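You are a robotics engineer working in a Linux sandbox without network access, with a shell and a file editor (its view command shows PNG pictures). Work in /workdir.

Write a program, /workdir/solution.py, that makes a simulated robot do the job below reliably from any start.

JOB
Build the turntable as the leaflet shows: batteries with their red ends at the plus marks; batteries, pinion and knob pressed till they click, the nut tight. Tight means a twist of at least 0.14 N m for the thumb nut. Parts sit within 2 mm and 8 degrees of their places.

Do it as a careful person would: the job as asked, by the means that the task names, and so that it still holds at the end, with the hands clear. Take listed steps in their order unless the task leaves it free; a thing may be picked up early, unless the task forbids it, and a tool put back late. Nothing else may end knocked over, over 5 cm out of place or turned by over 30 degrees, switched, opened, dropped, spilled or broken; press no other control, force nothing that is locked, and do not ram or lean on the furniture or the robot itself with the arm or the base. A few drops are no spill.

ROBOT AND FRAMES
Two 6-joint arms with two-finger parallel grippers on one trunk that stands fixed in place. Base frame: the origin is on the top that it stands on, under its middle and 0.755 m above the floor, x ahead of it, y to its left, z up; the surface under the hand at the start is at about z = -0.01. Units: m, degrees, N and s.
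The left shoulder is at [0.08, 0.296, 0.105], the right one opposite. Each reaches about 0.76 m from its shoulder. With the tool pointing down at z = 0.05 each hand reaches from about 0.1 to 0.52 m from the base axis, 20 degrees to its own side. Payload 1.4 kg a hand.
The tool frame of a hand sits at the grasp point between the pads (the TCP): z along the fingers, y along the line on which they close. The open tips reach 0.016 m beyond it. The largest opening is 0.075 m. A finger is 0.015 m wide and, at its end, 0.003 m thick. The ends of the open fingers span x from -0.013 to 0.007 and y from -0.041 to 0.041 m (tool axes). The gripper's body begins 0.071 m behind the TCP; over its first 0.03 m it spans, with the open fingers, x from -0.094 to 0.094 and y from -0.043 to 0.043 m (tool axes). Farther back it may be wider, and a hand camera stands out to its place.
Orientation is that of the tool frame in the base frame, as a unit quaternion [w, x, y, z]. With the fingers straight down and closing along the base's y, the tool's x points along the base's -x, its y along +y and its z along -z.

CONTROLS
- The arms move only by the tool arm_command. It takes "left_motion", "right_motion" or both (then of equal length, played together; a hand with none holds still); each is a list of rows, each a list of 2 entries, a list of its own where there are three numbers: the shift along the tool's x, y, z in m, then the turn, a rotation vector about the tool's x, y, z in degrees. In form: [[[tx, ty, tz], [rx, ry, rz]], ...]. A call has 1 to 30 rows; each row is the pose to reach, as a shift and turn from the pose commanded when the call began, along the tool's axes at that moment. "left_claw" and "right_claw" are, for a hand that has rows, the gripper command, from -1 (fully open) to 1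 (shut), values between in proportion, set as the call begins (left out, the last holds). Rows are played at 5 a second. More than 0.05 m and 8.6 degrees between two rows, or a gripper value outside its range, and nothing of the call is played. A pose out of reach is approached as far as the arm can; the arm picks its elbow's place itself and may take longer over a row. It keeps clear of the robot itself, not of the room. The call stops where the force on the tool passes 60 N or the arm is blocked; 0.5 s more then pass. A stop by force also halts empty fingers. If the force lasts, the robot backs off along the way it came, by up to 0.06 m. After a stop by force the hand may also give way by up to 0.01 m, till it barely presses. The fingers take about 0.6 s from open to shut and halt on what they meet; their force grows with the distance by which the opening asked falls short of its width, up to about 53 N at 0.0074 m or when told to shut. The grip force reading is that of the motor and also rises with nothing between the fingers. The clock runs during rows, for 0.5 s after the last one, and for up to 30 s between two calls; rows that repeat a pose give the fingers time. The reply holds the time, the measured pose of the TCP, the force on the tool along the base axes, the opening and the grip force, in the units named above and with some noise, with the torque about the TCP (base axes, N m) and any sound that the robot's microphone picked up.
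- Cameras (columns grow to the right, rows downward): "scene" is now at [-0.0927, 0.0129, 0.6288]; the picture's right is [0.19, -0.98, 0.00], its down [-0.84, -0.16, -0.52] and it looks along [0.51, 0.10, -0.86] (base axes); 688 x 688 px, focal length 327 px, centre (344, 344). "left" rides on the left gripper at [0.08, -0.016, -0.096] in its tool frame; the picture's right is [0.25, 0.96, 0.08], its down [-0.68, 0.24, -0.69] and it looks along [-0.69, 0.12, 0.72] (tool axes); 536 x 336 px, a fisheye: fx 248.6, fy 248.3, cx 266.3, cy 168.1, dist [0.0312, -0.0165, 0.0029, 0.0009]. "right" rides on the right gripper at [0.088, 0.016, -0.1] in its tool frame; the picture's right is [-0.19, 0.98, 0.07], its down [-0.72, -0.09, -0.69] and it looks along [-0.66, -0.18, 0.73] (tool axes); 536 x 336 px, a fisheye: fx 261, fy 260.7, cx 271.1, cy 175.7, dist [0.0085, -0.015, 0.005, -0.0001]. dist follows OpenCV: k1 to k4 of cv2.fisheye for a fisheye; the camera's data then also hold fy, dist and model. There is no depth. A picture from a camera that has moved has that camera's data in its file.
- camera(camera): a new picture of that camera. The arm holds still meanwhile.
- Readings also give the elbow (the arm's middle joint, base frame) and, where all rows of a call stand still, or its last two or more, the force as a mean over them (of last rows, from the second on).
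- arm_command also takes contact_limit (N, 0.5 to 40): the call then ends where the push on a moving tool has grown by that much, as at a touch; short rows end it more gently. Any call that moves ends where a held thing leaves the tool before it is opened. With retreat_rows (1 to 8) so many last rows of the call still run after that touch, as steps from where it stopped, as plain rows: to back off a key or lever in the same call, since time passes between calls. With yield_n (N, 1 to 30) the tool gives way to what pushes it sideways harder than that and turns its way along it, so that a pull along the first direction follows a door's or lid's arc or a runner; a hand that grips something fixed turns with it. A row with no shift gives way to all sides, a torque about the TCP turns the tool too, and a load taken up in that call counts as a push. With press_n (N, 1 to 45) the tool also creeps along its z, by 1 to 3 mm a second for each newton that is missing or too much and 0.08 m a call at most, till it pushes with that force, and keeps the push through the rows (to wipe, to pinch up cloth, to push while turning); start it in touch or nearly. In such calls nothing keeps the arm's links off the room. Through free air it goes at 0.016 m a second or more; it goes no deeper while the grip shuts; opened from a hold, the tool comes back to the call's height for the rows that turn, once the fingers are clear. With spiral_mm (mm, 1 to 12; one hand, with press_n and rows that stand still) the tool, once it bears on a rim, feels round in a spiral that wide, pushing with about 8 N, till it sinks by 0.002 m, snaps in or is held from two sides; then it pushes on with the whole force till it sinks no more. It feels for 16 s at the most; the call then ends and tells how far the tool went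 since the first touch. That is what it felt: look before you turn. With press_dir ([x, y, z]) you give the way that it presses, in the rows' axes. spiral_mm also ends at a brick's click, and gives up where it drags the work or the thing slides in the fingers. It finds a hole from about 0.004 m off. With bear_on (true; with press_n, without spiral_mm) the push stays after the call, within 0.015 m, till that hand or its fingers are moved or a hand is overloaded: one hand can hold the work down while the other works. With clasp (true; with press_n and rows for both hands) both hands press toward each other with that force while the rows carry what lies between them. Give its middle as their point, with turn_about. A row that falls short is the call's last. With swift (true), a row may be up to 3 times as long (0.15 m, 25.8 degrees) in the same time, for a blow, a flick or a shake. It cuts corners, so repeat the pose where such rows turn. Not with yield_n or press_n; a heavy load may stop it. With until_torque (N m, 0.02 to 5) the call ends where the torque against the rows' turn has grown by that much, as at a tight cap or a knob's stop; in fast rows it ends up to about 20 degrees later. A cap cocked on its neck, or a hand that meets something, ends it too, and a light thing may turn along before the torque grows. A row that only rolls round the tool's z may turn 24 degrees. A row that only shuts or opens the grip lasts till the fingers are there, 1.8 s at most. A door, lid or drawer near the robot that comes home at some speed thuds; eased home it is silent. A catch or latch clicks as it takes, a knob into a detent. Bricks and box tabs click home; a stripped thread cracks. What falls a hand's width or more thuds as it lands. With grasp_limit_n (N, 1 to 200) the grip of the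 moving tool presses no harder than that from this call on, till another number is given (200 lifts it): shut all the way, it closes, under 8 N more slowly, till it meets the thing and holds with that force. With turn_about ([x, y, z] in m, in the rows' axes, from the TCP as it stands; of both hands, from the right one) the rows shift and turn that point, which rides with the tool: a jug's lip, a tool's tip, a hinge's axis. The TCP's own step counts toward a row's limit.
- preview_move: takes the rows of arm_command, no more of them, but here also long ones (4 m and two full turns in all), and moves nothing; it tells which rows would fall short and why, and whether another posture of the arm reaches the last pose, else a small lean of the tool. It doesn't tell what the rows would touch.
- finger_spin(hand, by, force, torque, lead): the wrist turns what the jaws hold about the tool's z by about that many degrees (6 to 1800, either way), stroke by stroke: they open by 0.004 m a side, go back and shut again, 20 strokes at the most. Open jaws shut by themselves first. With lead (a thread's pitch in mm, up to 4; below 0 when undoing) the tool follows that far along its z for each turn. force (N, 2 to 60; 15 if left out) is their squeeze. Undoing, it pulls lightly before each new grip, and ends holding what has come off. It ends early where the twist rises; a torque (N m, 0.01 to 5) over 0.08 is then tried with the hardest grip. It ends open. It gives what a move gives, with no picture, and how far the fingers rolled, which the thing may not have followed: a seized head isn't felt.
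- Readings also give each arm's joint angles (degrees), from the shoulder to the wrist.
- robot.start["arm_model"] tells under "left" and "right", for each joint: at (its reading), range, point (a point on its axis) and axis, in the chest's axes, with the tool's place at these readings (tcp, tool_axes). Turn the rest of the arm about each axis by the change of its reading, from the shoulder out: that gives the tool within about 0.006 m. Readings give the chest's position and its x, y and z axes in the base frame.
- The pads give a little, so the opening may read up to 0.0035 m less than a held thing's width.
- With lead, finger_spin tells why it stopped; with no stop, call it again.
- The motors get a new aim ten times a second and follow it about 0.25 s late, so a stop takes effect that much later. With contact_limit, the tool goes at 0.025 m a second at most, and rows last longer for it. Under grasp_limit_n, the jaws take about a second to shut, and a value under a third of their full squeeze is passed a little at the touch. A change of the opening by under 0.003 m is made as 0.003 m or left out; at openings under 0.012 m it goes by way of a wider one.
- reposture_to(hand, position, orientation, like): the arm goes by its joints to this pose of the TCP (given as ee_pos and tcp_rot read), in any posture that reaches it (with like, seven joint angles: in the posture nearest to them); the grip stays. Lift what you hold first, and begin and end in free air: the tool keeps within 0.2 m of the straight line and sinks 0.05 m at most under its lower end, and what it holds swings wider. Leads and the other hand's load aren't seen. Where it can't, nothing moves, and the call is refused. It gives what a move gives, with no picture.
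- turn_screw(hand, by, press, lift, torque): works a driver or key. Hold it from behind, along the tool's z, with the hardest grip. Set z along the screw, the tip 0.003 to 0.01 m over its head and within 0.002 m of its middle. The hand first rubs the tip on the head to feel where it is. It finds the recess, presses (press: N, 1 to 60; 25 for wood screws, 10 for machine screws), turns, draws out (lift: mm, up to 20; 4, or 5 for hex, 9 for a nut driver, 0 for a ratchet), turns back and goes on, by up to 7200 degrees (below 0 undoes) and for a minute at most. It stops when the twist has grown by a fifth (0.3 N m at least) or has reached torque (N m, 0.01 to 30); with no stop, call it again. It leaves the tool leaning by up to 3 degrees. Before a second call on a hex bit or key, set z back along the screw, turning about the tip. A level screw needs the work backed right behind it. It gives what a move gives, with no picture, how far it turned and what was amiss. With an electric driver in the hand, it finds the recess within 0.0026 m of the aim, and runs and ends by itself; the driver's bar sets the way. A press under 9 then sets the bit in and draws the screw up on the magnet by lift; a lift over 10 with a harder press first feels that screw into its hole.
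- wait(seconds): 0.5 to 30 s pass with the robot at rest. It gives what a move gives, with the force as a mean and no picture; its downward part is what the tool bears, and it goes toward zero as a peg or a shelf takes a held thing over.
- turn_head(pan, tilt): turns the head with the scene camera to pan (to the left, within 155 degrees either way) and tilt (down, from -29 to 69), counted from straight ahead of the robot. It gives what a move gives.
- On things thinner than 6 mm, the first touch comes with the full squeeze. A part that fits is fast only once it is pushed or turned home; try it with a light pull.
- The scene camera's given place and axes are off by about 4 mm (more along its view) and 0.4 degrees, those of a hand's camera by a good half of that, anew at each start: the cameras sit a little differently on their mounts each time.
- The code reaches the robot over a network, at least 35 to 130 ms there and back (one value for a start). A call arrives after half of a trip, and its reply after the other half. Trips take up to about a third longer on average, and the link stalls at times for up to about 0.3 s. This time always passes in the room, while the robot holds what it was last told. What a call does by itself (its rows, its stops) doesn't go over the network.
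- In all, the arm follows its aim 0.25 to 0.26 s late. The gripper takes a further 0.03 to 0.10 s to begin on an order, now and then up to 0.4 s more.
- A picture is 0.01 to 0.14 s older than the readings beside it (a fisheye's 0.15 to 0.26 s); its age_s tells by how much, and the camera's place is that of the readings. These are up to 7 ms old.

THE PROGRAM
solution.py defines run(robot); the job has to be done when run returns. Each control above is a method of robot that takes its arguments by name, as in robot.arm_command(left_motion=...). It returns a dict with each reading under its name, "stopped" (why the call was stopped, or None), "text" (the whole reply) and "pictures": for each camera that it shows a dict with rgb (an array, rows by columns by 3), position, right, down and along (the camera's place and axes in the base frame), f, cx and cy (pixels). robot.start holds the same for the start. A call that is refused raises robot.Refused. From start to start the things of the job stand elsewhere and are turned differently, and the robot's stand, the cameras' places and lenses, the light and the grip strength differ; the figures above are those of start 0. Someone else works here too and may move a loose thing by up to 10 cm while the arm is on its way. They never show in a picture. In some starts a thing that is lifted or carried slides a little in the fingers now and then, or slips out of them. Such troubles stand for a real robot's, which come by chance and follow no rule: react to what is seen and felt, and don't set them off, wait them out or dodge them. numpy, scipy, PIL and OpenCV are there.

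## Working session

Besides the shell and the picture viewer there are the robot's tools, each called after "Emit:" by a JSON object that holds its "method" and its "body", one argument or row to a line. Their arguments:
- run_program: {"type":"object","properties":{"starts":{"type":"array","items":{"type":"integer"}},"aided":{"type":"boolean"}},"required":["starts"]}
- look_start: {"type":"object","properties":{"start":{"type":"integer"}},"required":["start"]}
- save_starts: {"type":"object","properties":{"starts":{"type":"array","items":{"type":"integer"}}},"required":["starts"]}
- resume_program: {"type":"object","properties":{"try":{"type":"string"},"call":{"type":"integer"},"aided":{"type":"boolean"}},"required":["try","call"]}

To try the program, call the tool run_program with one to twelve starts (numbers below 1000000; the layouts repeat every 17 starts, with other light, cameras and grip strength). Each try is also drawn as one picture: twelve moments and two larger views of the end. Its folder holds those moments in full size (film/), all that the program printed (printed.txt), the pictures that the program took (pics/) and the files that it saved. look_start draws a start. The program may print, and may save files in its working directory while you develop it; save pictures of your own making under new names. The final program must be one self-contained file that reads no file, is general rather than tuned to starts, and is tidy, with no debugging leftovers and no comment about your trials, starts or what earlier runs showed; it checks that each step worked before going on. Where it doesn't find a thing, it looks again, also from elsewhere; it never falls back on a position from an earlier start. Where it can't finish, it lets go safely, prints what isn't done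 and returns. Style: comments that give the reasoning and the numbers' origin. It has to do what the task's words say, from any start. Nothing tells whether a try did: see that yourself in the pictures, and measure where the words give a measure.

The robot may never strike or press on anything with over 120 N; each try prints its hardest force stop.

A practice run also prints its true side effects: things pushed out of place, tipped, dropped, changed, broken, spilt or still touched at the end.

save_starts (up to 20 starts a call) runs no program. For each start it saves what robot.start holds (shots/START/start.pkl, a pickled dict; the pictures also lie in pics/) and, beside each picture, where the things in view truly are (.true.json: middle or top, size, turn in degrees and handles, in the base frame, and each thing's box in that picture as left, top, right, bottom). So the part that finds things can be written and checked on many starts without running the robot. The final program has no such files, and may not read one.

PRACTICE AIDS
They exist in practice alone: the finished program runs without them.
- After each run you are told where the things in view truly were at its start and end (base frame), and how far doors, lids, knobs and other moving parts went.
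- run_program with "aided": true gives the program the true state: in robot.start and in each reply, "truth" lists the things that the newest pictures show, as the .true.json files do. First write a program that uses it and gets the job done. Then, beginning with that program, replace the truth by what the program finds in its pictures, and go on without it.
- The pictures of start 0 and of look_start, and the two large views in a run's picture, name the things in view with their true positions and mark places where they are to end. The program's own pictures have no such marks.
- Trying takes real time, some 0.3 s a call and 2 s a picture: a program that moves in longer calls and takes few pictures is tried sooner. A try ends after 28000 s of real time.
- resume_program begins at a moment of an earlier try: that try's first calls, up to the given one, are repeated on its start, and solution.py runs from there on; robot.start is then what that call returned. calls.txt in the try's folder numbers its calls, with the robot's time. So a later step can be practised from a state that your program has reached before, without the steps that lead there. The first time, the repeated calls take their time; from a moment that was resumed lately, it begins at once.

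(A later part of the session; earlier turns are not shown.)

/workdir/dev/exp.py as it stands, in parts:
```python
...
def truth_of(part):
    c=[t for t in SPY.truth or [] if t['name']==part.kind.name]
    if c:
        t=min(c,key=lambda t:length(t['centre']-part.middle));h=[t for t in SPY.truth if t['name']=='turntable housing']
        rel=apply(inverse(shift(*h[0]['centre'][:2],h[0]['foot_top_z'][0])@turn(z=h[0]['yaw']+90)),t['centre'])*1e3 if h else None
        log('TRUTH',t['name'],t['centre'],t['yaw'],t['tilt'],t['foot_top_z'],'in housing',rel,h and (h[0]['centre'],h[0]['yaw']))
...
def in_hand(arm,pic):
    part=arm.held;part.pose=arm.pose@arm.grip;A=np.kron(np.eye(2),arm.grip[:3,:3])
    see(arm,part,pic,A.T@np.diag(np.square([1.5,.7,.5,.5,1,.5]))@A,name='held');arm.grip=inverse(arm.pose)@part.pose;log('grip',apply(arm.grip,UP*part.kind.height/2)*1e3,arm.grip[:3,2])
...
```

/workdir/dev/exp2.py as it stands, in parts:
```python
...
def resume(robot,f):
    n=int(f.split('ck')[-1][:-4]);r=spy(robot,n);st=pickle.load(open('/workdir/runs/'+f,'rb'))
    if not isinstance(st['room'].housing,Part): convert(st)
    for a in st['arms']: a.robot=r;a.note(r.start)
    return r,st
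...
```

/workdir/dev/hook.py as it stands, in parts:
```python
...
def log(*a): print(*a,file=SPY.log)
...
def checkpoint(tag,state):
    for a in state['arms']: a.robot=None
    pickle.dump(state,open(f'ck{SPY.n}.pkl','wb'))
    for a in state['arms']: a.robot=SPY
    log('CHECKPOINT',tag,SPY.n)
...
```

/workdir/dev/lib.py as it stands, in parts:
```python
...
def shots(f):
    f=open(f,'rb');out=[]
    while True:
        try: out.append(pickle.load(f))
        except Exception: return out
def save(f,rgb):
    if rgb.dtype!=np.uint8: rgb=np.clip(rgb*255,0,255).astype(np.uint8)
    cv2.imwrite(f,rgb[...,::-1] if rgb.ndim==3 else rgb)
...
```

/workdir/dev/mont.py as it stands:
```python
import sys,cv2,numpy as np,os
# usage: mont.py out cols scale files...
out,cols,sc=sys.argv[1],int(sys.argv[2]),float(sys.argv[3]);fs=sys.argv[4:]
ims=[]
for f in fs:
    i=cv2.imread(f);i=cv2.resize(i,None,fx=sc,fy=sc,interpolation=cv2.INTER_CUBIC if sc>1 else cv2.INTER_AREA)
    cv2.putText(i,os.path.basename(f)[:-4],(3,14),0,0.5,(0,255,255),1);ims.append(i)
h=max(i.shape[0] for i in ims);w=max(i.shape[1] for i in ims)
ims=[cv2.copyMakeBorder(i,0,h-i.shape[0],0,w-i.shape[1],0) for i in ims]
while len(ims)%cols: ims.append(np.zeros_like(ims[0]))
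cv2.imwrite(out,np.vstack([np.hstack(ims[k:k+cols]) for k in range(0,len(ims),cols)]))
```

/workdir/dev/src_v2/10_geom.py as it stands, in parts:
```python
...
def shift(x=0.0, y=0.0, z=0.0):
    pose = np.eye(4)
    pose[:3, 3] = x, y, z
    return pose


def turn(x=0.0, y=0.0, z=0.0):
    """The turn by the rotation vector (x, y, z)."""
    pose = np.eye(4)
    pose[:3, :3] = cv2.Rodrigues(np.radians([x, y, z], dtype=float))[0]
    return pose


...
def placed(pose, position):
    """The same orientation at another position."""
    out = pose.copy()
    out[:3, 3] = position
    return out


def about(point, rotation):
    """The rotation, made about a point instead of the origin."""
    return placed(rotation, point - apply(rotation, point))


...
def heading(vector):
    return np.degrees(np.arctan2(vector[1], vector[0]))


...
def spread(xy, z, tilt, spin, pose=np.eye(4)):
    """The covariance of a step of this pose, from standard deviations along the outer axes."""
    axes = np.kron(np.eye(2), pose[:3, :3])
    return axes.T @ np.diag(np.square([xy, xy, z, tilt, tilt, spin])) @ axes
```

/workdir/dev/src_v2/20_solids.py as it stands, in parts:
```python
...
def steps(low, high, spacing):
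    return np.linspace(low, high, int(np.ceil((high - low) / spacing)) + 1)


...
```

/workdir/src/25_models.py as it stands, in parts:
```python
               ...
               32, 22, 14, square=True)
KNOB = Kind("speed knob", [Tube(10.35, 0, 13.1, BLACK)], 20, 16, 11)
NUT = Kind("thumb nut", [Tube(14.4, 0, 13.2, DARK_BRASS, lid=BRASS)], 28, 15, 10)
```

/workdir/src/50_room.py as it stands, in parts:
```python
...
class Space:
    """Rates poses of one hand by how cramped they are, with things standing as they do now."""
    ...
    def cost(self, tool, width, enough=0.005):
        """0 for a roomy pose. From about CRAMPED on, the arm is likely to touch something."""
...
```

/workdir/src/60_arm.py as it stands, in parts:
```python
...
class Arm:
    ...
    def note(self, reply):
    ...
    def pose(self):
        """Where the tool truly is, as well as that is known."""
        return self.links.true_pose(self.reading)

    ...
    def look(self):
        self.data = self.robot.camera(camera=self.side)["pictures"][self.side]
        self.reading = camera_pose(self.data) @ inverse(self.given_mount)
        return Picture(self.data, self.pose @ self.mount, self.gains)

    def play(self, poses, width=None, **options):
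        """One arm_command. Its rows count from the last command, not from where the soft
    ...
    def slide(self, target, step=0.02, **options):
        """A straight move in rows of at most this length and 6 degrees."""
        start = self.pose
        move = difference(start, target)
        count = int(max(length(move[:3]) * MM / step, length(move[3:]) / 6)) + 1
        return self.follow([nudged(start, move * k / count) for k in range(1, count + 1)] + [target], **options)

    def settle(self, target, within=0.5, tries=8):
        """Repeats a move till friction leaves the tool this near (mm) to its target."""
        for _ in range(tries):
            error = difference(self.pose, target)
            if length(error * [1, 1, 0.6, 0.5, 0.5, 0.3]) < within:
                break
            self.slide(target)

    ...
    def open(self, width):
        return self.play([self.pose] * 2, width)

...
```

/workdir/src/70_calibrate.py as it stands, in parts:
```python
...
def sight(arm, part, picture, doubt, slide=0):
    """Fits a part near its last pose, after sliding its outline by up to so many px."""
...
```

Emit:
{"method": "resume_program", "body": {
  "try": "024_start15",
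  "call": 533,
  "aided": true
}}

```text
start 15: the program ran to its end; ended at 783 s after 76 calls; force stops 0; side effects: the hand isn't clear of spin plate; picture: runs/025_start15/film.png
truly, at the start (base frame, m): motor middle [0.298, 0.035, 0.01], turned 68.0 degrees; blue gear middle [0.072, 0.583, 0.001], turned -70.0 degrees; yellow gear middle [0.236, 0.394, 0.01], turned 74.0 degrees; red gear middle [0.243, 0.458, 0.012], turned 129.0 degrees; ball post middle [0.182, 0.376, 0.026], turned 33.0 degrees; ball post middle [0.16, 0.412, 0.026], turned 126.0 degrees; ball post middle [0.149, 0.451, 0.026], turned 88.0 degrees; ball post middle [0.221, 0.578, 0.026], turned 123.0 degrees; platter middle [0.421, -0.283, 0.014], turned 73.0 degrees; pinion middle [0.188, -0.034, 0.0], turned -94.0 degrees; battery middle [0.459, 0.073, 0.01], turned -25.0 degrees; battery middle [0.162, 0.053, 0.001], turned -78.0 degrees; battery middle [0.378, 0.009, 0.001], turned -6.0 degrees; thumb nut middle [0.22, -0.346, 0.011], turned -86.0 degrees; speed knob middle [0.251, 0.029, 0.002], turned 50.0 degrees; turntable leaflet middle [0.384, 0.547, 0.136], turned -86.0 degrees
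truly, at the end (base frame, m): motor middle [0.311, 0.273, 0.025], turned 84.0 degrees; red gear middle [0.281, 0.221, 0.057], turned -16.0 degrees; ball post middle [0.343, 0.286, 0.032], turned -116.0 degrees; ball post middle [0.212, 0.278, 0.032], turned 113.0 degrees; platter middle [0.281, 0.221, 0.066], turned -106.0 degrees; battery middle [0.459, 0.073, 0.01], turned -25.0 degrees; battery middle [0.23, 0.217, 0.021], turned -88.0 degrees; thumb nut middle [0.278, 0.286, 0.068], turned 73.0 degrees; speed knob middle [0.203, 0.126, 0.053], turned 45.0 degrees; turntable housing middle [0.282, 0.22, 0.046], turned -87.0 degrees; blue backdrop board middle [0.334, 0.18, 0.004], turned -86.0 degrees; turntable leaflet middle [0.384, 0.547, 0.136], turned -86.0 degrees; carton leaflet middle [0.255, -0.275, -0.208], turned -176.0 degrees
```

```bash
cd /workdir; dev/lp 1500 | cut -c1-1500; cd runs/025_start15; ls o*.jpg
```

```text
SEAT [-0.79 -0.12  0.27] [ 0.2  -0.19 -0.11]
TRUTH platter [0.281, 0.22, 0.066] -106.0 0 [0.055, 0.077] in housing [-1.    0.05 63.  ]
pose cost 0.0 260 gap 20.0 tilt 0.0 [-54.26  26.6   97.05  56.34   0.     4.26]
TRUTH speed knob [0.251, 0.029, 0.002] 50.0 0 [-0.006, 0.01] in housing [ -40.95 -189.12   -1.  ]
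TRUTH speed knob [0.252, 0.028, 0.036] 50.0 0 [0.028, 0.045] in housing [ -40.01 -190.17   33.  ]
pose cost 0.14 40 gap 4.1 tilt 0.0 [-52.13   1.49 117.45  61.24   0.05  -4.78]
CHECKPOINT above knob 555
PECK hover [1.3  0.55 3.35]
PECK    0 [0. 0.] [-2.18  2.11] raw [-0.71  0.47 -3.01] [-1.72 -4.91] 1.4 [0.203, 0.126, 0.056] 1
PECK    1 [0. 0.] [ 5.5  -2.36] raw [2.03 1.51 7.08] [6.69 6.59] 10.5 [0.207, 0.125, 0.063] 1
PECK IN 2 [0. 0.] [ 2.06 -1.58 -5.66] [ 1.02 -0.86 -5.2 ] [-5.66] -0.1 [0.203, 0.126, 0.057] 1
CHECKPOINT in knob 566
SINK [ 0.8  -1.17  1.31] 0.5149478035127331 [0.7 0.  4.6]
SINK [ 0.4  -1.44  1.23] 3.432974399741049 [ 1.8 -2.4  3.9]
SEAT [ 0.63 -0.58  1.69] [-0.49  0.68 39.69]
TRUTH speed knob [0.203, 0.126, 0.055] 43.0 1 [0.046, 0.063] in housing [-83.81 -89.74  52.  ]
PRESS 5 False
SEAT [ 0.64 -0.7   1.73] [-0.55  0.75 39.6 ]
TRUTH speed knob [0.203, 0.127, 0.055] 43.0 1 [0.046, 0.063] in housing [-83.76 -88.74  52.  ]
PRESS 10 False
SEAT [ 0.72 -0.7   1.48] [-0.67  0.79 39.57]
TRUTH speed knob [0.203, 0.127, 0.055] 43.0 1 [0.046, 0.063] in housing [-83.76 -88.74  52.  ]
PRESS 18 False
SEAT [ 0.66 -0.45  1.8 ] [-0.76  0.58 39.69]
TRUTH speed knob [0.203, 0.127, 0.055] 44.0 1 [0.046, 0.063] in housing [-83.76 -88.74  52.  ]
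PRESS 28 False
SEAT [0.54 0.11 2.34] [-0.75  0.59 39.55]
TRUTH speed knob [0.203, 0.127, 0.055] 43.0 1 [0.046, 0.063] in housing [-83.76 -88.74  52.  ]
  #579 t712.0 l 16 [ 0. -0. -0.]  -> [202.9 120.8  64.1] F [3.1, -1.7, 0.2] w 18.8 53.5  heard: snap
PRESS 40 True
SEAT [ 0.65 -0.04  1.08] [-1.04  0.64 39.39]
TRUTH speed knob [0.203, 0.126, 0.053] 44.0 1 [0.045, 0.062] in housing [-83.81 -89.74  50.  ]
SEAT [ 0.98 -0.01  0.78] [-1.03  0.94 39.33]
TRUTH speed knob [0.203, 0.126, 0.053] 45.0 0 [0.045, 0.061] in housing [-83.81 -89.74  50.  ]
CHECKPOINT done knob 583
pose cost 0.0 320 gap 20.0 tilt 1.0 [-68.7   14.74 113.41  52.67   0.9   -1.36]
TRUTH thumb nut [0.173, 0.048, 0.002] -31.0 0 [-0.006, 0.009] in housing [-117.85 -166.06   -1.  ]
TRUTH thumb nut [0.173, 0.048, 0.038] -31.0 1 [0.03, 0.046] in housing [-117.85 -166.06   35.  ]
pose cost 0.0 10 gap 7.9 tilt 1.0 [-22.87   1.67 109.21  68.6    1.24  -3.44]
CHECKPOINT above nut 598
PECK [ 0.76 -3.07 17.87]
PECK [ 0.69 -0.23  7.92]
SINK [ 0.19 -0.16  2.21] 0.09651610249002829 [ 0.5 -0.6 -0.7]
SINK [-0.46 -0.23  0.72] 0.5827767068028065 [ 0.8 -0.1  1.1]
SINK [-0.11  0.04  0.61] 2.2980016563083825 [ 1.3 -0.4  2.4]
SINK [-0.11 -0.06  0.61] 3.6096113094337294 [1.6 0.  4.8]
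PECK [-0.28  0.12  1.05]
TRUTH thumb nut [0.278, 0.218, 0.097] 12.0 2 [0.088, 0.105] in housing [-4.1  -1.79 94.  ]
CHECKPOINT on thread 607
PECK t: 782.6 | left_ee_pos: [0.2837, 0.2182, 0.1061] | left_tcp_rot: [0.007, -0.439, 0.898, -0.005] | left_wrist_force: [0.8, -1.1, -0.2] | left_mean force: [0.14, -0.13, 0.23] | left_moment: [0.0, 0.01, 0.02] | left_gripper_width: 0.0003 | left_gripper_force: 0.2 | left_joint angles: [10.7, -4.5, 0.0, 113.1, 70.3, 90.0, 62.8] | left_elbow: [0.0592, 0.3, 0.3682] | right_ee_pos: [0.2616, -0.3323, 0.1301] | right_tcp_rot: [0.012, 0.012, 1.0, -0.016] | right_wrist_force: [1.6, -0.5, 0.1] | right_mean force: [1.15, 0.27, 0.58] | right_moment: [-0.02, 0.02, 0.01] | right_gripper_width: 0.0462 | right_gripper_force: 0.1 | right_joint angles: [-6.7, -6.7, 0.0, 109.5, 75.6, 91.6, -5.2] | right_elbow: [0.0491, -0.299, 0.367] | chest position: [0.0001, 0.0002, 0.1048] | chest axes: [[1.0, 0.0, 0.0], [0.0, 1.0, 0.0], [0.0, 0.0, 1.0]] | fingers rolled: 100.0 | strokes: 2 | stopped: the grip shut on nothing
TRUTH thumb nut [0.278, 0.286, 0.068] 73.0 180 [0.06, 0.075] in housing [-0.54 66.12 65.  ]
PECK [ 4.69  1.83 -3.81]
o0536_see.jpg
o0539_see.jpg
o0541_see.jpg
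o0549_see.jpg
o0552_held.jpg
o0556_held.jpg
o0558_held.jpg
o0561_held.jpg
o0564_held.jpg
o0566_held.jpg
o0570_held.jpg
o0572_held.jpg
o0574_held.jpg
o0576_held.jpg
o0578_held.jpg
o0580_held.jpg
o0583_see.jpg
o0586_see.jpg
o0588_see.jpg
o0593_see.jpg
o0596_held.jpg
o0599_held.jpg
o0601_held.jpg
o0607_held.jpg
```

```bash
cd /workdir/runs/025_start15; python ../../dev/mont.py /tmp/m.png 3 0.8 o0552_held.jpg o0561_held.jpg o0583_see.jpg o0596_held.jpg o0599_held.jpg o0607_held.jpg; grep "sight\|^grip" log.txt | tail -16; python - <<'E'
import sys;sys.path.insert(0,'/workdir/dev')
from lib import *
s=shots('shots.pk')[-1];save('/tmp/n.png',cv2.resize(s['rgb'][::-1,::-1],None,fx=2,fy=2,interpolation=cv2.INTER_CUBIC))
E
```

```text
sight housing [-0.41  0.58  0.6 ] [0.03 0.03 0.06] 0.7 221
sight speed knob [0.05 0.54 0.31] [ 0.15  0.29 -0.  ] 0.93 29
sight thumb nut [ 7.48 -6.74  0.75] [0.03 0.02 0.  ] 0.6 52
sight thumb nut [ 0.53 -0.17 -0.22] [-0.    0.05  0.04] 0.78 58
sight thumb nut [0.09 0.06 0.02] [0.02 0.02 0.01] 0.2 81
sight thumb nut [ 0.6  -0.66 -0.17] [-0.08  0.04 -0.  ] 0.93 60
grip [ 0.29  0.34 15.35] [ 0.  0. -1.]
sight housing [-0.63  2.32  0.21] [-0.1  -0.16  0.45] 0.69 226
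sight thumb nut [ 0.28 -0.2   0.01] [-0.33 -0.35 -0.  ] 0.81 58
grip [ 0.01  0.29 15.34] [ 0.01  0.   -1.  ]
sight housing [-0.13 -0.03  0.42] [-0.09 -0.14  0.04] 0.75 207
sight thumb nut [ 0.07 -0.1   0.02] [-0.35 -0.33 -0.  ] 0.74 58
grip [-0.05  0.24 15.32] [ 0.02  0.01 -1.  ]
sight housing [ 0.06 -0.19 -0.36] [-0.08 -0.04 -0.02] 0.81 196
sight thumb nut [0.01 0.04 0.01] [-0.29 -0.2  -0.  ] 0.81 54
grip [-0.    0.29 15.32] [ 0.02  0.01 -1.  ]
```

View /tmp/m.png

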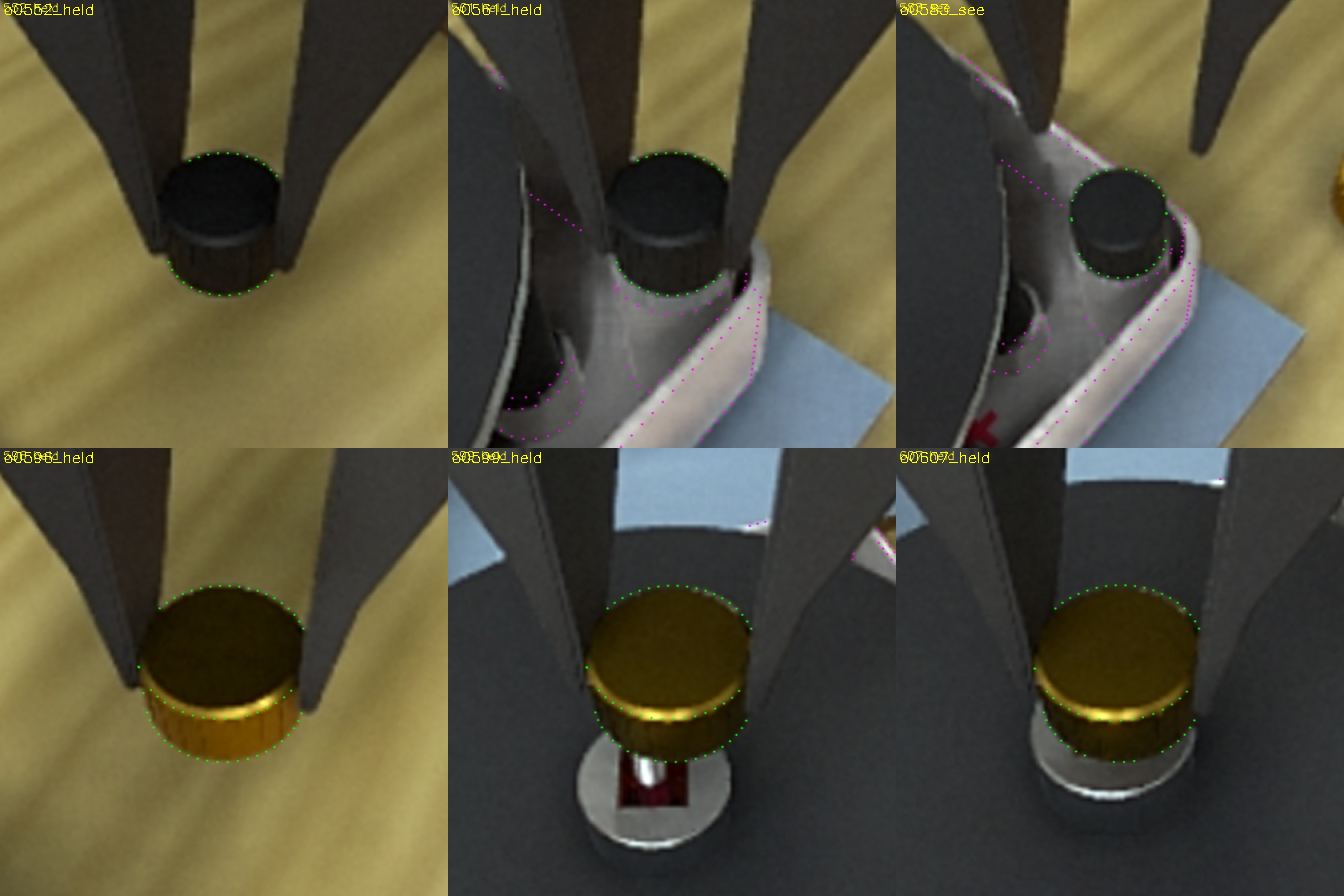

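View /tmp/n.png

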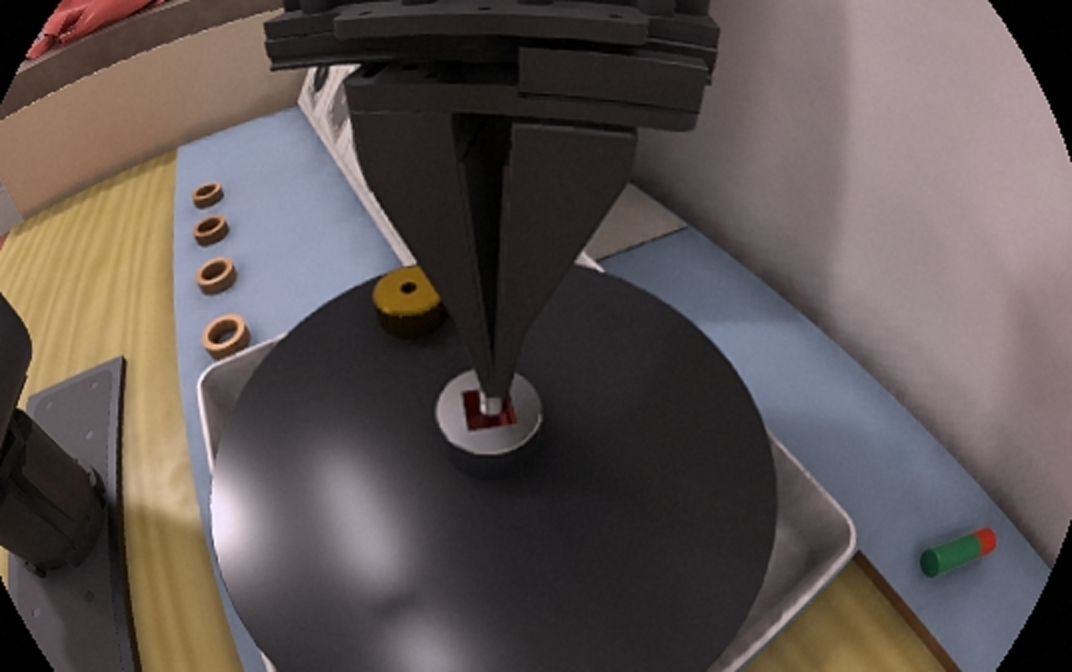

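```bash
cd /workdir
cat > solution.py <<'E'
import sys;sys.path.insert(0,'/workdir/dev')
from lib import *
def run(robot):
    robot,st=resume(robot,'025_start15/ck598.pkl');L,R=st['arms'];room=st['room'];N=L.held
    P=[p for p in room.parts if p.kind is PLATTER][0];G=L.grip.copy()
    rel=lambda:(N.pose[:3,3]-P.pose[:3,3])*1e3-np.r_[0,0,86-52.3]
    def meas():
        pic=L.look();f=sight(L,P,pic,spread(3,3,.4,2),8);P.pose=placed(P.pose,f.pose[:3,3]);L.grip=G.copy();in_hand(L,pic);log('PECK',rel(),f.support);truth_of(N)
    def sink():
        lag=0
        while lag<3:
            r=rel();L.play([shift(z=-.002)@L.pose]*2);lag=max(0,lag*.7+2+rel()[2]-r[2]);log('SINK',rel(),lag,L.force)
    for k in range(5):
        for h in(12,8,5,3):
            if h in(12,5): meas()
            L.slide(shift(*([0,0,h]-rel())*MM)@L.pose)
        sink();meas()
        if rel()[2]<-1.5: break
    checkpoint('on thread',st)
    for i in range(3):
        c=N.pose[:3,3].copy();p=L.pose;L.play([about(c,turn(z=-a))@p for a in(8,16,24,30,30)]);log('SINK twist',rel(),L.force,L.reply['left_moment'])
    meas()
    for i in range(4): L.play([shift(z=.003)@L.pose]*2);log('SINK pull',rel(),L.force)
    meas()
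E
```

```text
(no output)
```

Emit:
{"method": "resume_program", "body": {
  "try": "025_start15",
  "call": 598,
  "aided": true
}}

```text
start 15: the program ran to its end; ended at 788 s after 66 calls; force stops 0; side effects: spin nut is still touched; picture: runs/026_start15/film.png
truly, at the start (base frame, m): motor middle [0.298, 0.035, 0.01], turned 68.0 degrees; blue gear middle [0.072, 0.583, 0.001], turned -70.0 degrees; yellow gear middle [0.236, 0.394, 0.01], turned 74.0 degrees; red gear middle [0.243, 0.458, 0.012], turned 129.0 degrees; ball post middle [0.182, 0.376, 0.026], turned 33.0 degrees; ball post middle [0.16, 0.412, 0.026], turned 126.0 degrees; ball post middle [0.149, 0.451, 0.026], turned 88.0 degrees; ball post middle [0.221, 0.578, 0.026], turned 123.0 degrees; platter middle [0.421, -0.283, 0.014], turned 73.0 degrees; pinion middle [0.188, -0.034, 0.0], turned -94.0 degrees; battery middle [0.459, 0.073, 0.01], turned -25.0 degrees; battery middle [0.162, 0.053, 0.001], turned -78.0 degrees; battery middle [0.378, 0.009, 0.001], turned -6.0 degrees; thumb nut middle [0.22, -0.346, 0.011], turned -86.0 degrees; speed knob middle [0.251, 0.029, 0.002], turned 50.0 degrees; turntable leaflet middle [0.384, 0.547, 0.136], turned -86.0 degrees
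truly, at the end (base frame, m): motor middle [0.311, 0.273, 0.025], turned 84.0 degrees; ball post middle [0.343, 0.286, 0.032], turned -116.0 degrees; ball post middle [0.212, 0.278, 0.032], turned 113.0 degrees; platter middle [0.281, 0.22, 0.066], turned -106.0 degrees; battery middle [0.459, 0.073, 0.01], turned -25.0 degrees; battery middle [0.23, 0.217, 0.021], turned -88.0 degrees; thumb nut middle [0.281, 0.22, 0.091], turned -74.0 degrees; turntable housing middle [0.281, 0.22, 0.046], turned -87.0 degrees; blue backdrop board middle [0.334, 0.18, 0.004], turned -86.0 degrees; turntable leaflet middle [0.384, 0.547, 0.136], turned -86.0 degrees; carton leaflet middle [0.255, -0.275, -0.208], turned -176.0 degrees
```

```bash
cd /workdir; dev/lp
```

```text
PECK [-0.45 -5.19 16.41] 0.8723404255319149
TRUTH thumb nut [0.279, 0.215, 0.113] 12.0 2 [0.105, 0.122] in housing [ -3.26  -4.84 110.  ]
PECK [0.3  0.13 8.19] 0.8658008658008658
TRUTH thumb nut [0.28, 0.22, 0.105] 12.0 2 [0.097, 0.113] in housing [ -2.    0.1 102. ]
SINK [ 0.13 -0.04  2.17] 0 [0.8 0.4 0.3]
SINK [ 0.35 -0.04  0.07] 0 [ 0.2 -0.9  0. ]
SINK [ 0.35 -0.14 -0.23] 1.700354848504432 [ 2.  -0.1  1.4]
SINK [ 0.35 -0.34 -0.33] 3.090426543273158 [ 1.4 -1.3  3.2]
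PECK [ 0.03  0.29 -0.38] 0.868995633187773
TRUTH thumb nut [0.279, 0.22, 0.097] 12.0 2 [0.088, 0.105] in housing [-3.    0.16 94.  ]
PECK [ 0.07  0.3  -0.37] 0.8794642857142857
TRUTH thumb nut [0.279, 0.22, 0.097] 12.0 2 [0.088, 0.105] in housing [-3.    0.16 94.  ]
PECK [ 1.35 -0.27  9.47] 0.8808510638297873
TRUTH thumb nut [0.281, 0.22, 0.106] 12.0 2 [0.098, 0.115] in housing [ -1.     0.05 103.  ]
SINK [-0.72 -0.24 -0.13] 0.9013338007020906 [ 0.4 -1.2  0.2]
SINK [-0.4  -0.39 -0.33] 2.4312804481175037 [ 0.7 -0.2  2.4]
SINK [-0.3  -0.19 -0.43] 3.60200335502513 [ 1.2 -1.   4.1]
PECK [-0.86  0.66 -0.35] 0.8506787330316742
TRUTH thumb nut [0.278, 0.221, 0.097] 12.0 2 [0.088, 0.105] in housing [-3.94  1.21 94.  ]
PECK [-0.88  0.69 -0.33] 0.8577981651376146
TRUTH thumb nut [0.278, 0.221, 0.097] 12.0 2 [0.088, 0.105] in housing [-3.94  1.21 94.  ]
PECK [ 0.59 -0.05  7.38] 0.8793103448275862
TRUTH thumb nut [0.28, 0.22, 0.104] 12.0 2 [0.096, 0.113] in housing [ -2.    0.1 101. ]
SINK [-0.91  0.97  0.39] 0 [-1.6  0.7 -1.8]
SINK [-1.21  0.38 -0.21] 1.4004440953682646 [ 1.6  1.3 -0.5]
SINK [-0.66  0.22 -0.41] 2.780136497666215 [ 1.7 -0.5  3.1]
SINK [-0.63  0.31 -0.51] 3.845561587233674 [1.8 0.1 2.6]
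PECK [-1.03  0.46 -0.35] 0.8525345622119815
TRUTH thumb nut [0.278, 0.22, 0.097] 12.0 2 [0.088, 0.105] in housing [-3.99  0.21 94.  ]
PECK [-1.02  0.47 -0.35] 0.8577981651376146
TRUTH thumb nut [0.278, 0.22, 0.097] 12.0 2 [0.088, 0.105] in housing [-3.99  0.21 94.  ]
PECK [-0.14 -0.66  7.66] 0.8888888888888888
TRUTH thumb nut [0.279, 0.219, 0.105] 12.0 2 [0.096, 0.113] in housing [ -3.05  -0.84 102.  ]
SINK [-0.52  0.22  0.09] 0 [ 1.1 -1.2  0.1]
SINK [-0.39  0.21 -0.71] 1.200328093454921 [ 0.1 -1.4  1.3]
SINK [-0.56 -0.39 -1.11] 2.440007179550012 [ 2.1 -0.2  6.2]
SINK [-0.42 -0.1  -1.11] 3.70741555379389 [ 2.1 -1.1  6.3]
PECK [-0.75  0.06 -0.38] 0.8341013824884793
TRUTH thumb nut [0.278, 0.22, 0.097] 12.0 2 [0.088, 0.105] in housing [-3.99  0.21 94.  ]
PECK [-0.78  0.02 -0.38] 0.8418604651162791
TRUTH thumb nut [0.278, 0.22, 0.097] 12.0 2 [0.088, 0.105] in housing [-3.99  0.21 94.  ]
PECK [ 1.06 -0.44  7.81] 0.8755364806866953
TRUTH thumb nut [0.28, 0.219, 0.105] 12.0 3 [0.096, 0.113] in housing [ -2.05  -0.89 102.  ]
SINK [-0.56  0.01  1.73] 0 [0.4 0.3 0.1]
SINK [ 0.19  0.15 -0.17] 0.10142642204212393 [ 0.2 -1.9 -0.8]
SINK [ 1.55 -0.06 -0.76] 1.4723768995046256 [0.  0.2 0.1]
SINK [ 1.79 -0.02 -2.66] 1.132817684757788 [-0.5 -0.5 -0.5]
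SINK [ 1.88  0.58 -4.26] 1.1949106498225825 [-1.  -0.1 -0.1]
SINK [ 2.28  0.28 -5.26] 1.8384161674458794 [ 0.5 -0.9  2.4]
SINK [ 2.31 -0.12 -5.36] 3.186772845819123 [ 0.8 -1.1  3.2]
PECK [ 2.31  0.36 -5.18] 0.8699551569506726
TRUTH thumb nut [0.281, 0.22, 0.092] 14.0 0 [0.084, 0.099] in housing [ 0.  0. 89.]
CHECKPOINT on thread 655
SINK twist [ 2.16 -0.86 -5.14] [-0.7 -1.3  1.9] [0.07, -0.15, 0.02]
SINK twist [ 1.38 -1.89 -5.12] [ 0.9 -1.   4.7] [-0.16, 0.32, 0.03]
SINK twist [ 0.43 -1.71 -5.22] [ 0.1 -0.9  3.4] [-0.09, -0.26, -0.01]
PECK [-0.06 -1.18 -5.81] 0.9272727272727272
TRUTH thumb nut [0.281, 0.22, 0.091] -74.0 0 [0.084, 0.099] in housing [ 0.  0. 88.]
SINK pull [-0.1  -0.75 -5.82] [-0.3  0.2  0.4]
SINK pull [-0.32 -0.31 -5.62] [-1.7  0.8 -2.4]
SINK pull [-1.27 -0.1  -5.41] [-1.9  0.1 -5.9]
SINK pull [-1.34 -0.16 -5.3 ] [-1.8  1.1 -6.1]
PECK [ 0.11 -1.09 -5.8 ] 0.9220183486238532
TRUTH thumb nut [0.281, 0.22, 0.091] -74.0 0 [0.084, 0.099] in housing [ 0.  0. 88.]
```

```bash
cd /workdir; sed -i 's/Tube(10.35, 0, 13.1, BLACK)/Tube(10.35, 2, 15.1, BLACK)/; s/Tube(14.4, 0, 13.2,/Tube(14.4, 1.8, 15,/' src/25_models.py; cat > solution.py <<'E'
import sys;sys.path.insert(0,'/workdir/dev')
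from lib import *
def run(robot):
    robot,st=resume(robot,'026_start15/ck655.pkl');L,R=st['arms'];room=st['room'];N=L.held
    L.play([shift(z=.001)@L.pose]*2)
    c=L.pose[:3,3].copy();p=L.pose;L.play([about(c,turn(z=-a))@p for a in range(8,97,8)]);L.held=None
    for i in range(6):
        d=L.note(robot.finger_spin(hand='left',by=360,lead=1.5,torque=0.2));L.look();truth_of(N)
        log('PECK',[l for l in d['text'].split('\n') if not l.startswith(('right','chest','left_joint','left_elbow','left_mean','left_tcp'))],[k for k in d if not k.startswith(('left','right'))],[(t['centre'],t['yaw']) for t in robot.truth if t['name'] in('platter','turntable housing')])
E
```

```text
(no output)
```

Emit:
{"method": "resume_program", "body": {
  "try": "026_start15",
  "call": 655,
  "aided": true
}}

```text
start 15: the program ran to its end; ended at 1049 s after 14 calls; force stops 0; side effects: spin plate is still touched; spin nut is still touched; picture: runs/027_start15/film.png
truly, at the start (base frame, m): motor middle [0.298, 0.035, 0.01], turned 68.0 degrees; blue gear middle [0.072, 0.583, 0.001], turned -70.0 degrees; yellow gear middle [0.236, 0.394, 0.01], turned 74.0 degrees; red gear middle [0.243, 0.458, 0.012], turned 129.0 degrees; ball post middle [0.182, 0.376, 0.026], turned 33.0 degrees; ball post middle [0.16, 0.412, 0.026], turned 126.0 degrees; ball post middle [0.149, 0.451, 0.026], turned 88.0 degrees; ball post middle [0.221, 0.578, 0.026], turned 123.0 degrees; platter middle [0.421, -0.283, 0.014], turned 73.0 degrees; pinion middle [0.188, -0.034, 0.0], turned -94.0 degrees; battery middle [0.459, 0.073, 0.01], turned -25.0 degrees; battery middle [0.162, 0.053, 0.001], turned -78.0 degrees; battery middle [0.378, 0.009, 0.001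], turned -6.0 degrees; thumb nut middle [0.22, -0.346, 0.011], turned -86.0 degrees; speed knob middle [0.251, 0.029, 0.002], turned 50.0 degrees; turntable leaflet middle [0.384, 0.547, 0.136], turned -86.0 degrees
truly, at the end (base frame, m): motor middle [0.31, 0.273, 0.025], turned 84.0 degrees; ball post middle [0.343, 0.286, 0.032], turned -116.0 degrees; ball post middle [0.211, 0.279, 0.032], turned 113.0 degrees; platter middle [0.282, 0.22, 0.066], turned -108.0 degrees; battery middle [0.459, 0.073, 0.01], turned -25.0 degrees; battery middle [0.229, 0.218, 0.021], turned -88.0 degrees; thumb nut middle [0.281, 0.221, 0.089], turned 160.0 degrees; speed knob middle [0.202, 0.127, 0.053], turned 45.0 degrees; turntable housing middle [0.281, 0.221, 0.046], turned -87.0 degrees; blue backdrop board middle [0.334, 0.18, 0.004], turned -86.0 degrees; turntable leaflet middle [0.384, 0.547, 0.136], turned -86.0 degrees; carton leaflet middle [0.255, -0.275, -0.208], turned -176.0 degrees; grey backdrop board middle [0.219, 0.308, -0.331], turned -86.0 degrees; iron foot middle [0.134, 0.303, -0.317], turned -86.0 degrees
```

```bash
cd /workdir; dev/l 1000 | grep "PECK\|TRUTH"
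```

```text
TRUTH thumb nut [0.281, 0.22, 0.091] 103.0 0 [0.083, 0.098] in housing [ 0.  0. 88.] ([0.281, 0.22, 0.046], -87.0)
PECK ['t: 843.5', 'left_ee_pos: [0.2816, 0.2172, 0.1014]', 'left_wrist_force: [-0.2, -0.3, -0.1]', 'left_moment: [0.0, -0.01, 0.04]', 'left_gripper_width: 0.0748', 'left_gripper_force: 0.2', 'fingers rolled: 181.0', 'strokes: 3'] ['stopped', 'text', 't', 'chest position', 'chest axes', 'fingers rolled', 'strokes', 'truth', 'pictures'] [([0.281, 0.22, 0.066], -106.0), ([0.281, 0.22, 0.046], -87.0)]
TRUTH thumb nut [0.281, 0.22, 0.09] 148.0 0 [0.083, 0.098] in housing [ 0.  0. 87.] ([0.281, 0.22, 0.046], -87.0)
PECK ['t: 910.3', 'left_ee_pos: [0.2814, 0.2179, 0.0972]', 'left_wrist_force: [1.6, 0.0, 0.3]', 'left_moment: [-0.02, 0.03, -0.04]', 'left_gripper_width: 0.075', 'left_gripper_force: 0.0', 'fingers rolled: 315.0', 'strokes: 3'] ['stopped', 'text', 't', 'chest position', 'chest axes', 'fingers rolled', 'strokes', 'truth', 'pictures'] [([0.281, 0.22, 0.066], -106.0), ([0.281, 0.22, 0.046], -87.0)]
TRUTH thumb nut [0.281, 0.22, 0.09] -33.0 0 [0.082, 0.097] in housing [ 0.  0. 87.] ([0.281, 0.22, 0.046], -87.0)
PECK ['t: 975.2', 'left_ee_pos: [0.2839, 0.219, 0.0971]', 'left_wrist_force: [-0.6, -0.6, 0.1]', 'left_moment: [-0.01, -0.01, 0.01]', 'left_gripper_width: 0.075', 'left_gripper_force: 0.0', 'fingers rolled: 181.0', 'strokes: 3'] ['stopped', 'text', 't', 'chest position', 'chest axes', 'fingers rolled', 'strokes', 'truth', 'pictures'] [([0.281, 0.22, 0.066], -106.0), ([0.281, 0.22, 0.046], -87.0)]
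TRUTH thumb nut [0.281, 0.221, 0.089] 163.0 0 [0.082, 0.097] in housing [ 0.  0. 86.] ([0.281, 0.221, 0.046], -87.0)
PECK ['t: 1041.1', 'left_ee_pos: [0.2831, 0.2192, 0.0928]', 'left_wrist_force: [0.8, 0.9, 0.7]', 'left_moment: [-0.03, -0.02, 0.01]', 'left_gripper_width: 0.075', 'left_gripper_force: 0.0', 'fingers rolled: 171.0', 'strokes: 3'] ['stopped', 'text', 't', 'chest position', 'chest axes', 'fingers rolled', 'strokes', 'truth', 'pictures'] [([0.28, 0.22, 0.066], -107.0), ([0.281, 0.221, 0.046], -87.0)]
TRUTH thumb nut [0.281, 0.221, 0.089] 162.0 0 [0.082, 0.097] in housing [ 0.  0. 86.] ([0.281, 0.221, 0.046], -87.0)
PECK ['t: 1046.6', 'left_ee_pos: [0.283, 0.2192, 0.0933]', 'left_wrist_force: [0.0, -0.8, 2.2]', 'left_moment: [0.13, 0.16, 0.04]', 'left_gripper_width: 0.0288', 'left_gripper_force: 14.1', 'fingers rolled: 0.0', 'strokes: 0', 'stopped: the jaws are shut, and hold nothing'] ['stopped', 'text', 't', 'chest position', 'chest axes', 'fingers rolled', 'strokes', 'truth', 'pictures'] [([0.282, 0.22, 0.066], -108.0), ([0.281, 0.221, 0.046], -87.0)]
TRUTH thumb nut [0.281, 0.221, 0.089] 160.0 0 [0.082, 0.097] in housing [ 0.  0. 86.] ([0.281, 0.221, 0.046], -87.0)
PECK ['t: 1048.8', 'left_ee_pos: [0.2827, 0.2189, 0.0934]', 'left_wrist_force: [-1.2, 0.5, 1.3]', 'left_moment: [0.11, 0.1, 0.01]', 'left_gripper_width: 0.0286', 'left_gripper_force: 15.9', 'fingers rolled: 0.0', 'strokes: 0', 'stopped: the jaws are shut, and hold nothing'] ['stopped', 'text', 't', 'chest position', 'chest axes', 'fingers rolled', 'strokes', 'truth', 'pictures'] [([0.282, 0.22, 0.066], -108.0), ([0.281, 0.221, 0.046], -87.0)]
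```

```bash
cd /workdir
cat > solution.py <<'E'
import sys;sys.path.insert(0,'/workdir/dev')
from lib import *
def run(robot):
    robot,st=resume(robot,'026_start15/ck655.pkl');L,R=st['arms'];room=st['room'];N=L.held
    P=[p for p in room.parts if p.kind is PLATTER][0]
    L.play([shift(z=.003)@L.pose]*2);L.held=None
    c=P.pose[:3,3].copy();base=placed(L.pose,np.r_[c[:2],L.pose[2,3]]);sp=Space(L,N)
    A=[a for a in range(-180,181,8) if sp.cost(about(c,turn(z=a))@base,40)<3];log('PECK range',A[0],A[-1])
    def rep(tag):
        L.look();truth_of(N);log('PECK',tag,L.force,L.reply['left_moment'],L.width,heading(L.pose[:3,0]),L.pose[:3,3]*1e3)
    def spin(start,by,**kw):
        L.play([about(c,turn(z=a))@shift(z=min(a,0)/360e3)@start for a in steps(0,abs(by),8)[1:]*np.sign(by)],**kw)
    spin(L.pose,A[0]);rep('first');turned=-A[0]
    for i in range(14):
        L.open(40);spin(L.pose,A[-1]-A[0]);L.settle(shift(z=-turned/360e3)@about(c,turn(z=A[-1]))@base,1,3)
        L.play([L.pose]*4,0,grasp_limit_n=15)
        if i>=8: checkpoint('gripped',st)
        try: spin(L.pose,A[0]-A[-1],until_torque=.12)
        except Trouble as e: log('PECK stop',e);rep(i);break
        turned+=A[-1]-A[0];rep(i)
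    L.play([L.pose]*3,0,grasp_limit_n=200)
    for i in range(8): L.play([about(c,turn(z=-.7))@L.pose]*3);rep('tight')
E
```

```text
(no output)
```

Emit:
{"method": "resume_program", "body": {
  "try": "026_start15",
  "call": 655,
  "aided": true
}}

```text
start 15: the program ran to its end; ended at 968 s after 86 calls; force stops 0; side effects: spin nut is still touched; picture: runs/028_start15/film.png
truly, at the start (base frame, m): motor middle [0.298, 0.035, 0.01], turned 68.0 degrees; blue gear middle [0.072, 0.583, 0.001], turned -70.0 degrees; yellow gear middle [0.236, 0.394, 0.01], turned 74.0 degrees; red gear middle [0.243, 0.458, 0.012], turned 129.0 degrees; ball post middle [0.182, 0.376, 0.026], turned 33.0 degrees; ball post middle [0.16, 0.412, 0.026], turned 126.0 degrees; ball post middle [0.149, 0.451, 0.026], turned 88.0 degrees; ball post middle [0.221, 0.578, 0.026], turned 123.0 degrees; platter middle [0.421, -0.283, 0.014], turned 73.0 degrees; pinion middle [0.188, -0.034, 0.0], turned -94.0 degrees; battery middle [0.459, 0.073, 0.01], turned -25.0 degrees; battery middle [0.162, 0.053, 0.001], turned -78.0 degrees; battery middle [0.378, 0.009, 0.001], turned -6.0 degrees; thumb nut middle [0.22, -0.346, 0.011], turned -86.0 degrees; speed knob middle [0.251, 0.029, 0.002], turned 50.0 degrees; turntable leaflet middle [0.384, 0.547, 0.136], turned -86.0 degrees
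truly, at the end (base frame, m): motor middle [0.311, 0.272, 0.025], turned 84.0 degrees; ball post middle [0.343, 0.286, 0.032], turned -116.0 degrees; ball post middle [0.212, 0.278, 0.032], turned 113.0 degrees; platter middle [0.281, 0.22, 0.066], turned -106.0 degrees; battery middle [0.459, 0.072, 0.01], turned -25.0 degrees; battery middle [0.229, 0.217, 0.021], turned -88.0 degrees; thumb nut middle [0.281, 0.22, 0.086], turned 13.0 degrees; speed knob middle [0.203, 0.126, 0.053], turned 45.0 degrees; turntable housing middle [0.281, 0.22, 0.046], turned -87.0 degrees; blue backdrop board middle [0.334, 0.18, 0.004], turned -86.0 degrees; turntable leaflet middle [0.384, 0.547, 0.136], turned -86.0 degrees; carton leaflet middle [0.255, -0.275, -0.208], turned -176.0 degrees; grey backdrop board middle [0.219, 0.308, -0.331], turned -86.0 degrees
```

```bash
cd /workdir; dev/l 400 | grep "PECK\|TRUTH\|heard\|CHECK" | sed 's/in housing//'
```

```text
PECK range -108 132
TRUTH thumb nut [0.281, 0.22, 0.091] -92.0 0 [0.084, 0.099]  [ 0.  0. 88.] ([0.281, 0.22, 0.046], -87.0)
PECK first [ 3.  -0.7  2.4] [-0.01, 0.05, 0.04] 26.599999999999998 46.12582697993854 [279.47 218.21 104.23]
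TRUTH thumb nut [0.281, 0.22, 0.091] 31.0 0 [0.083, 0.098]  [ 0.  0. 88.] ([0.281, 0.22, 0.046], -87.0)
PECK 0 [0.8 0.4 1.2] [-0.11, -0.11, 0.08] 26.9 46.328075843176975 [280.32 218.8  103.03]
TRUTH thumb nut [0.281, 0.22, 0.09] 151.0 0 [0.083, 0.098]  [ 0.  0. 87.] ([0.281, 0.22, 0.046], -87.0)
PECK 1 [-0.9 -0.5  0.2] [-0.09, -0.06, 0.05] 26.9 46.15409787255314 [281.6  220.19 102.94]
TRUTH thumb nut [0.281, 0.22, 0.089] -89.0 0 [0.082, 0.097]  [ 0.  0. 86.] ([0.281, 0.22, 0.046], -87.0)
PECK 2 [ 0.6 -0.3  0.5] [0.02, 0.07, 0.08] 26.9 45.764485246912365 [281.19 220.   102.66]
TRUTH thumb nut [0.281, 0.22, 0.089] 32.0 0 [0.081, 0.096]  [ 0.  0. 86.] ([0.281, 0.22, 0.046], -87.0)
PECK 3 [2.3 0.5 0.4] [-0.1, -0.03, 0.07] 26.9 46.24167146191968 [279.99 218.38 101.23]
TRUTH thumb nut [0.281, 0.22, 0.088] 151.0 0 [0.081, 0.096]  [ 0.  0. 85.] ([0.281, 0.22, 0.046], -87.0)
PECK 4 [-1.8  1.4  0.5] [-0.12, -0.04, 0.02] 26.9 45.752289187402646 [279.8  218.06 100.57]
TRUTH thumb nut [0.281, 0.22, 0.087] -89.0 0 [0.08, 0.095]  [ 0.  0. 84.] ([0.281, 0.22, 0.046], -87.0)
PECK 5 [-1.8  1.6  0. ] [-0.1, -0.08, 0.06] 26.9 45.971214814842085 [279.99 218.52 100.53]
TRUTH thumb nut [0.281, 0.22, 0.087] 32.0 0 [0.079, 0.094]  [ 0.  0. 84.] ([0.281, 0.22, 0.046], -87.0)
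PECK 6 [1.  0.  0.1] [-0.05, -0.07, 0.03] 26.9 46.26200090293098 [281.21 219.95 100.2 ]
TRUTH thumb nut [0.281, 0.22, 0.086] 151.0 0 [0.078, 0.094]  [ 0.  0. 83.] ([0.281, 0.22, 0.046], -87.0)
PECK 7 [ 2.6 -2.   2.5] [0.22, 0.14, 0.06] 26.9 45.750703958187344 [280.72 219.67  99.3 ]
CHECKPOINT gripped 722
PECK stop stopped in row 19 (left hand): the torque grew by the amount asked; the commanded pose is now the measured one
TRUTH thumb nut [0.281, 0.22, 0.086] 13.0 0 [0.078, 0.093]  [ 0.  0. 83.] ([0.281, 0.22, 0.046], -87.0)
PECK 8 [-0.4  0.   0. ] [-0.02, -0.02, -0.05] 27.2 146.35151139807846 [279.73 218.98  99.33]
TRUTH thumb nut [0.281, 0.22, 0.086] 13.0 0 [0.078, 0.093]  [ 0.  0. 83.] ([0.281, 0.22, 0.046], -87.0)
PECK tight [-0.8 -0.3  0. ] [-0.16, 0.07, 0.05] 26.599999999999998 146.2899994709327 [279.67 218.89  99.31]
TRUTH thumb nut [0.281, 0.22, 0.086] 13.0 0 [0.078, 0.093]  [ 0.  0. 83.] ([0.281, 0.22, 0.046], -87.0)
PECK tight [-0.5 -0.1 -0.2] [-0.12, 0.07, 0.17] 26.599999999999998 146.1092063050387 [279.53 218.51  99.49]
TRUTH thumb nut [0.281, 0.22, 0.086] 13.0 0 [0.078, 0.093]  [ 0.  0. 83.] ([0.281, 0.22, 0.046], -87.0)
PECK tight [-1.1  0.7  0.1] [-0.11, 0.09, 0.22] 26.599999999999998 146.04563106151406 [279.48 218.52  99.48]
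TRUTH thumb nut [0.281, 0.22, 0.086] 13.0 0 [0.078, 0.093]  [ 0.  0. 83.] ([0.281, 0.22, 0.046], -87.0)
PECK tight [-0.1 -0.5  1.1] [-0.05, 0.06, 0.25] 26.599999999999998 145.9755832214024 [279.54 218.41  99.48]
TRUTH thumb nut [0.281, 0.22, 0.086] 13.0 0 [0.078, 0.093]  [ 0.  0. 83.] ([0.281, 0.22, 0.046], -87.0)
PECK tight [ 0.9 -0.3  0.1] [-0.09, 0.07, 0.34] 26.599999999999998 145.9229798386503 [279.5  218.69  99.5 ]
TRUTH thumb nut [0.281, 0.22, 0.086] 13.0 0 [0.078, 0.093]  [ 0.  0. 83.] ([0.281, 0.22, 0.046], -87.0)
PECK tight [ 0.2 -0.1 -1.2] [-0.11, -0.08, 0.49] 26.599999999999998 145.79523488133904 [279.57 218.44  99.38]
TRUTH thumb nut [0.281, 0.22, 0.086] 13.0 0 [0.078, 0.093]  [ 0.  0. 83.] ([0.281, 0.22, 0.046], -87.0)
PECK tight [ 0.2  0.2 -0.4] [-0.03, -0.19, 0.53] 26.599999999999998 145.69625185433583 [279.5  218.4   99.38]
TRUTH thumb nut [0.281, 0.22, 0.086] 13.0 0 [0.078, 0.093]  [ 0.  0. 83.] ([0.281, 0.22, 0.046], -87.0)
PECK tight [0.1 0.1 0.4] [-0.02, -0.17, 0.5] 26.599999999999998 145.54595005391667 [279.51 218.3   99.38]
```

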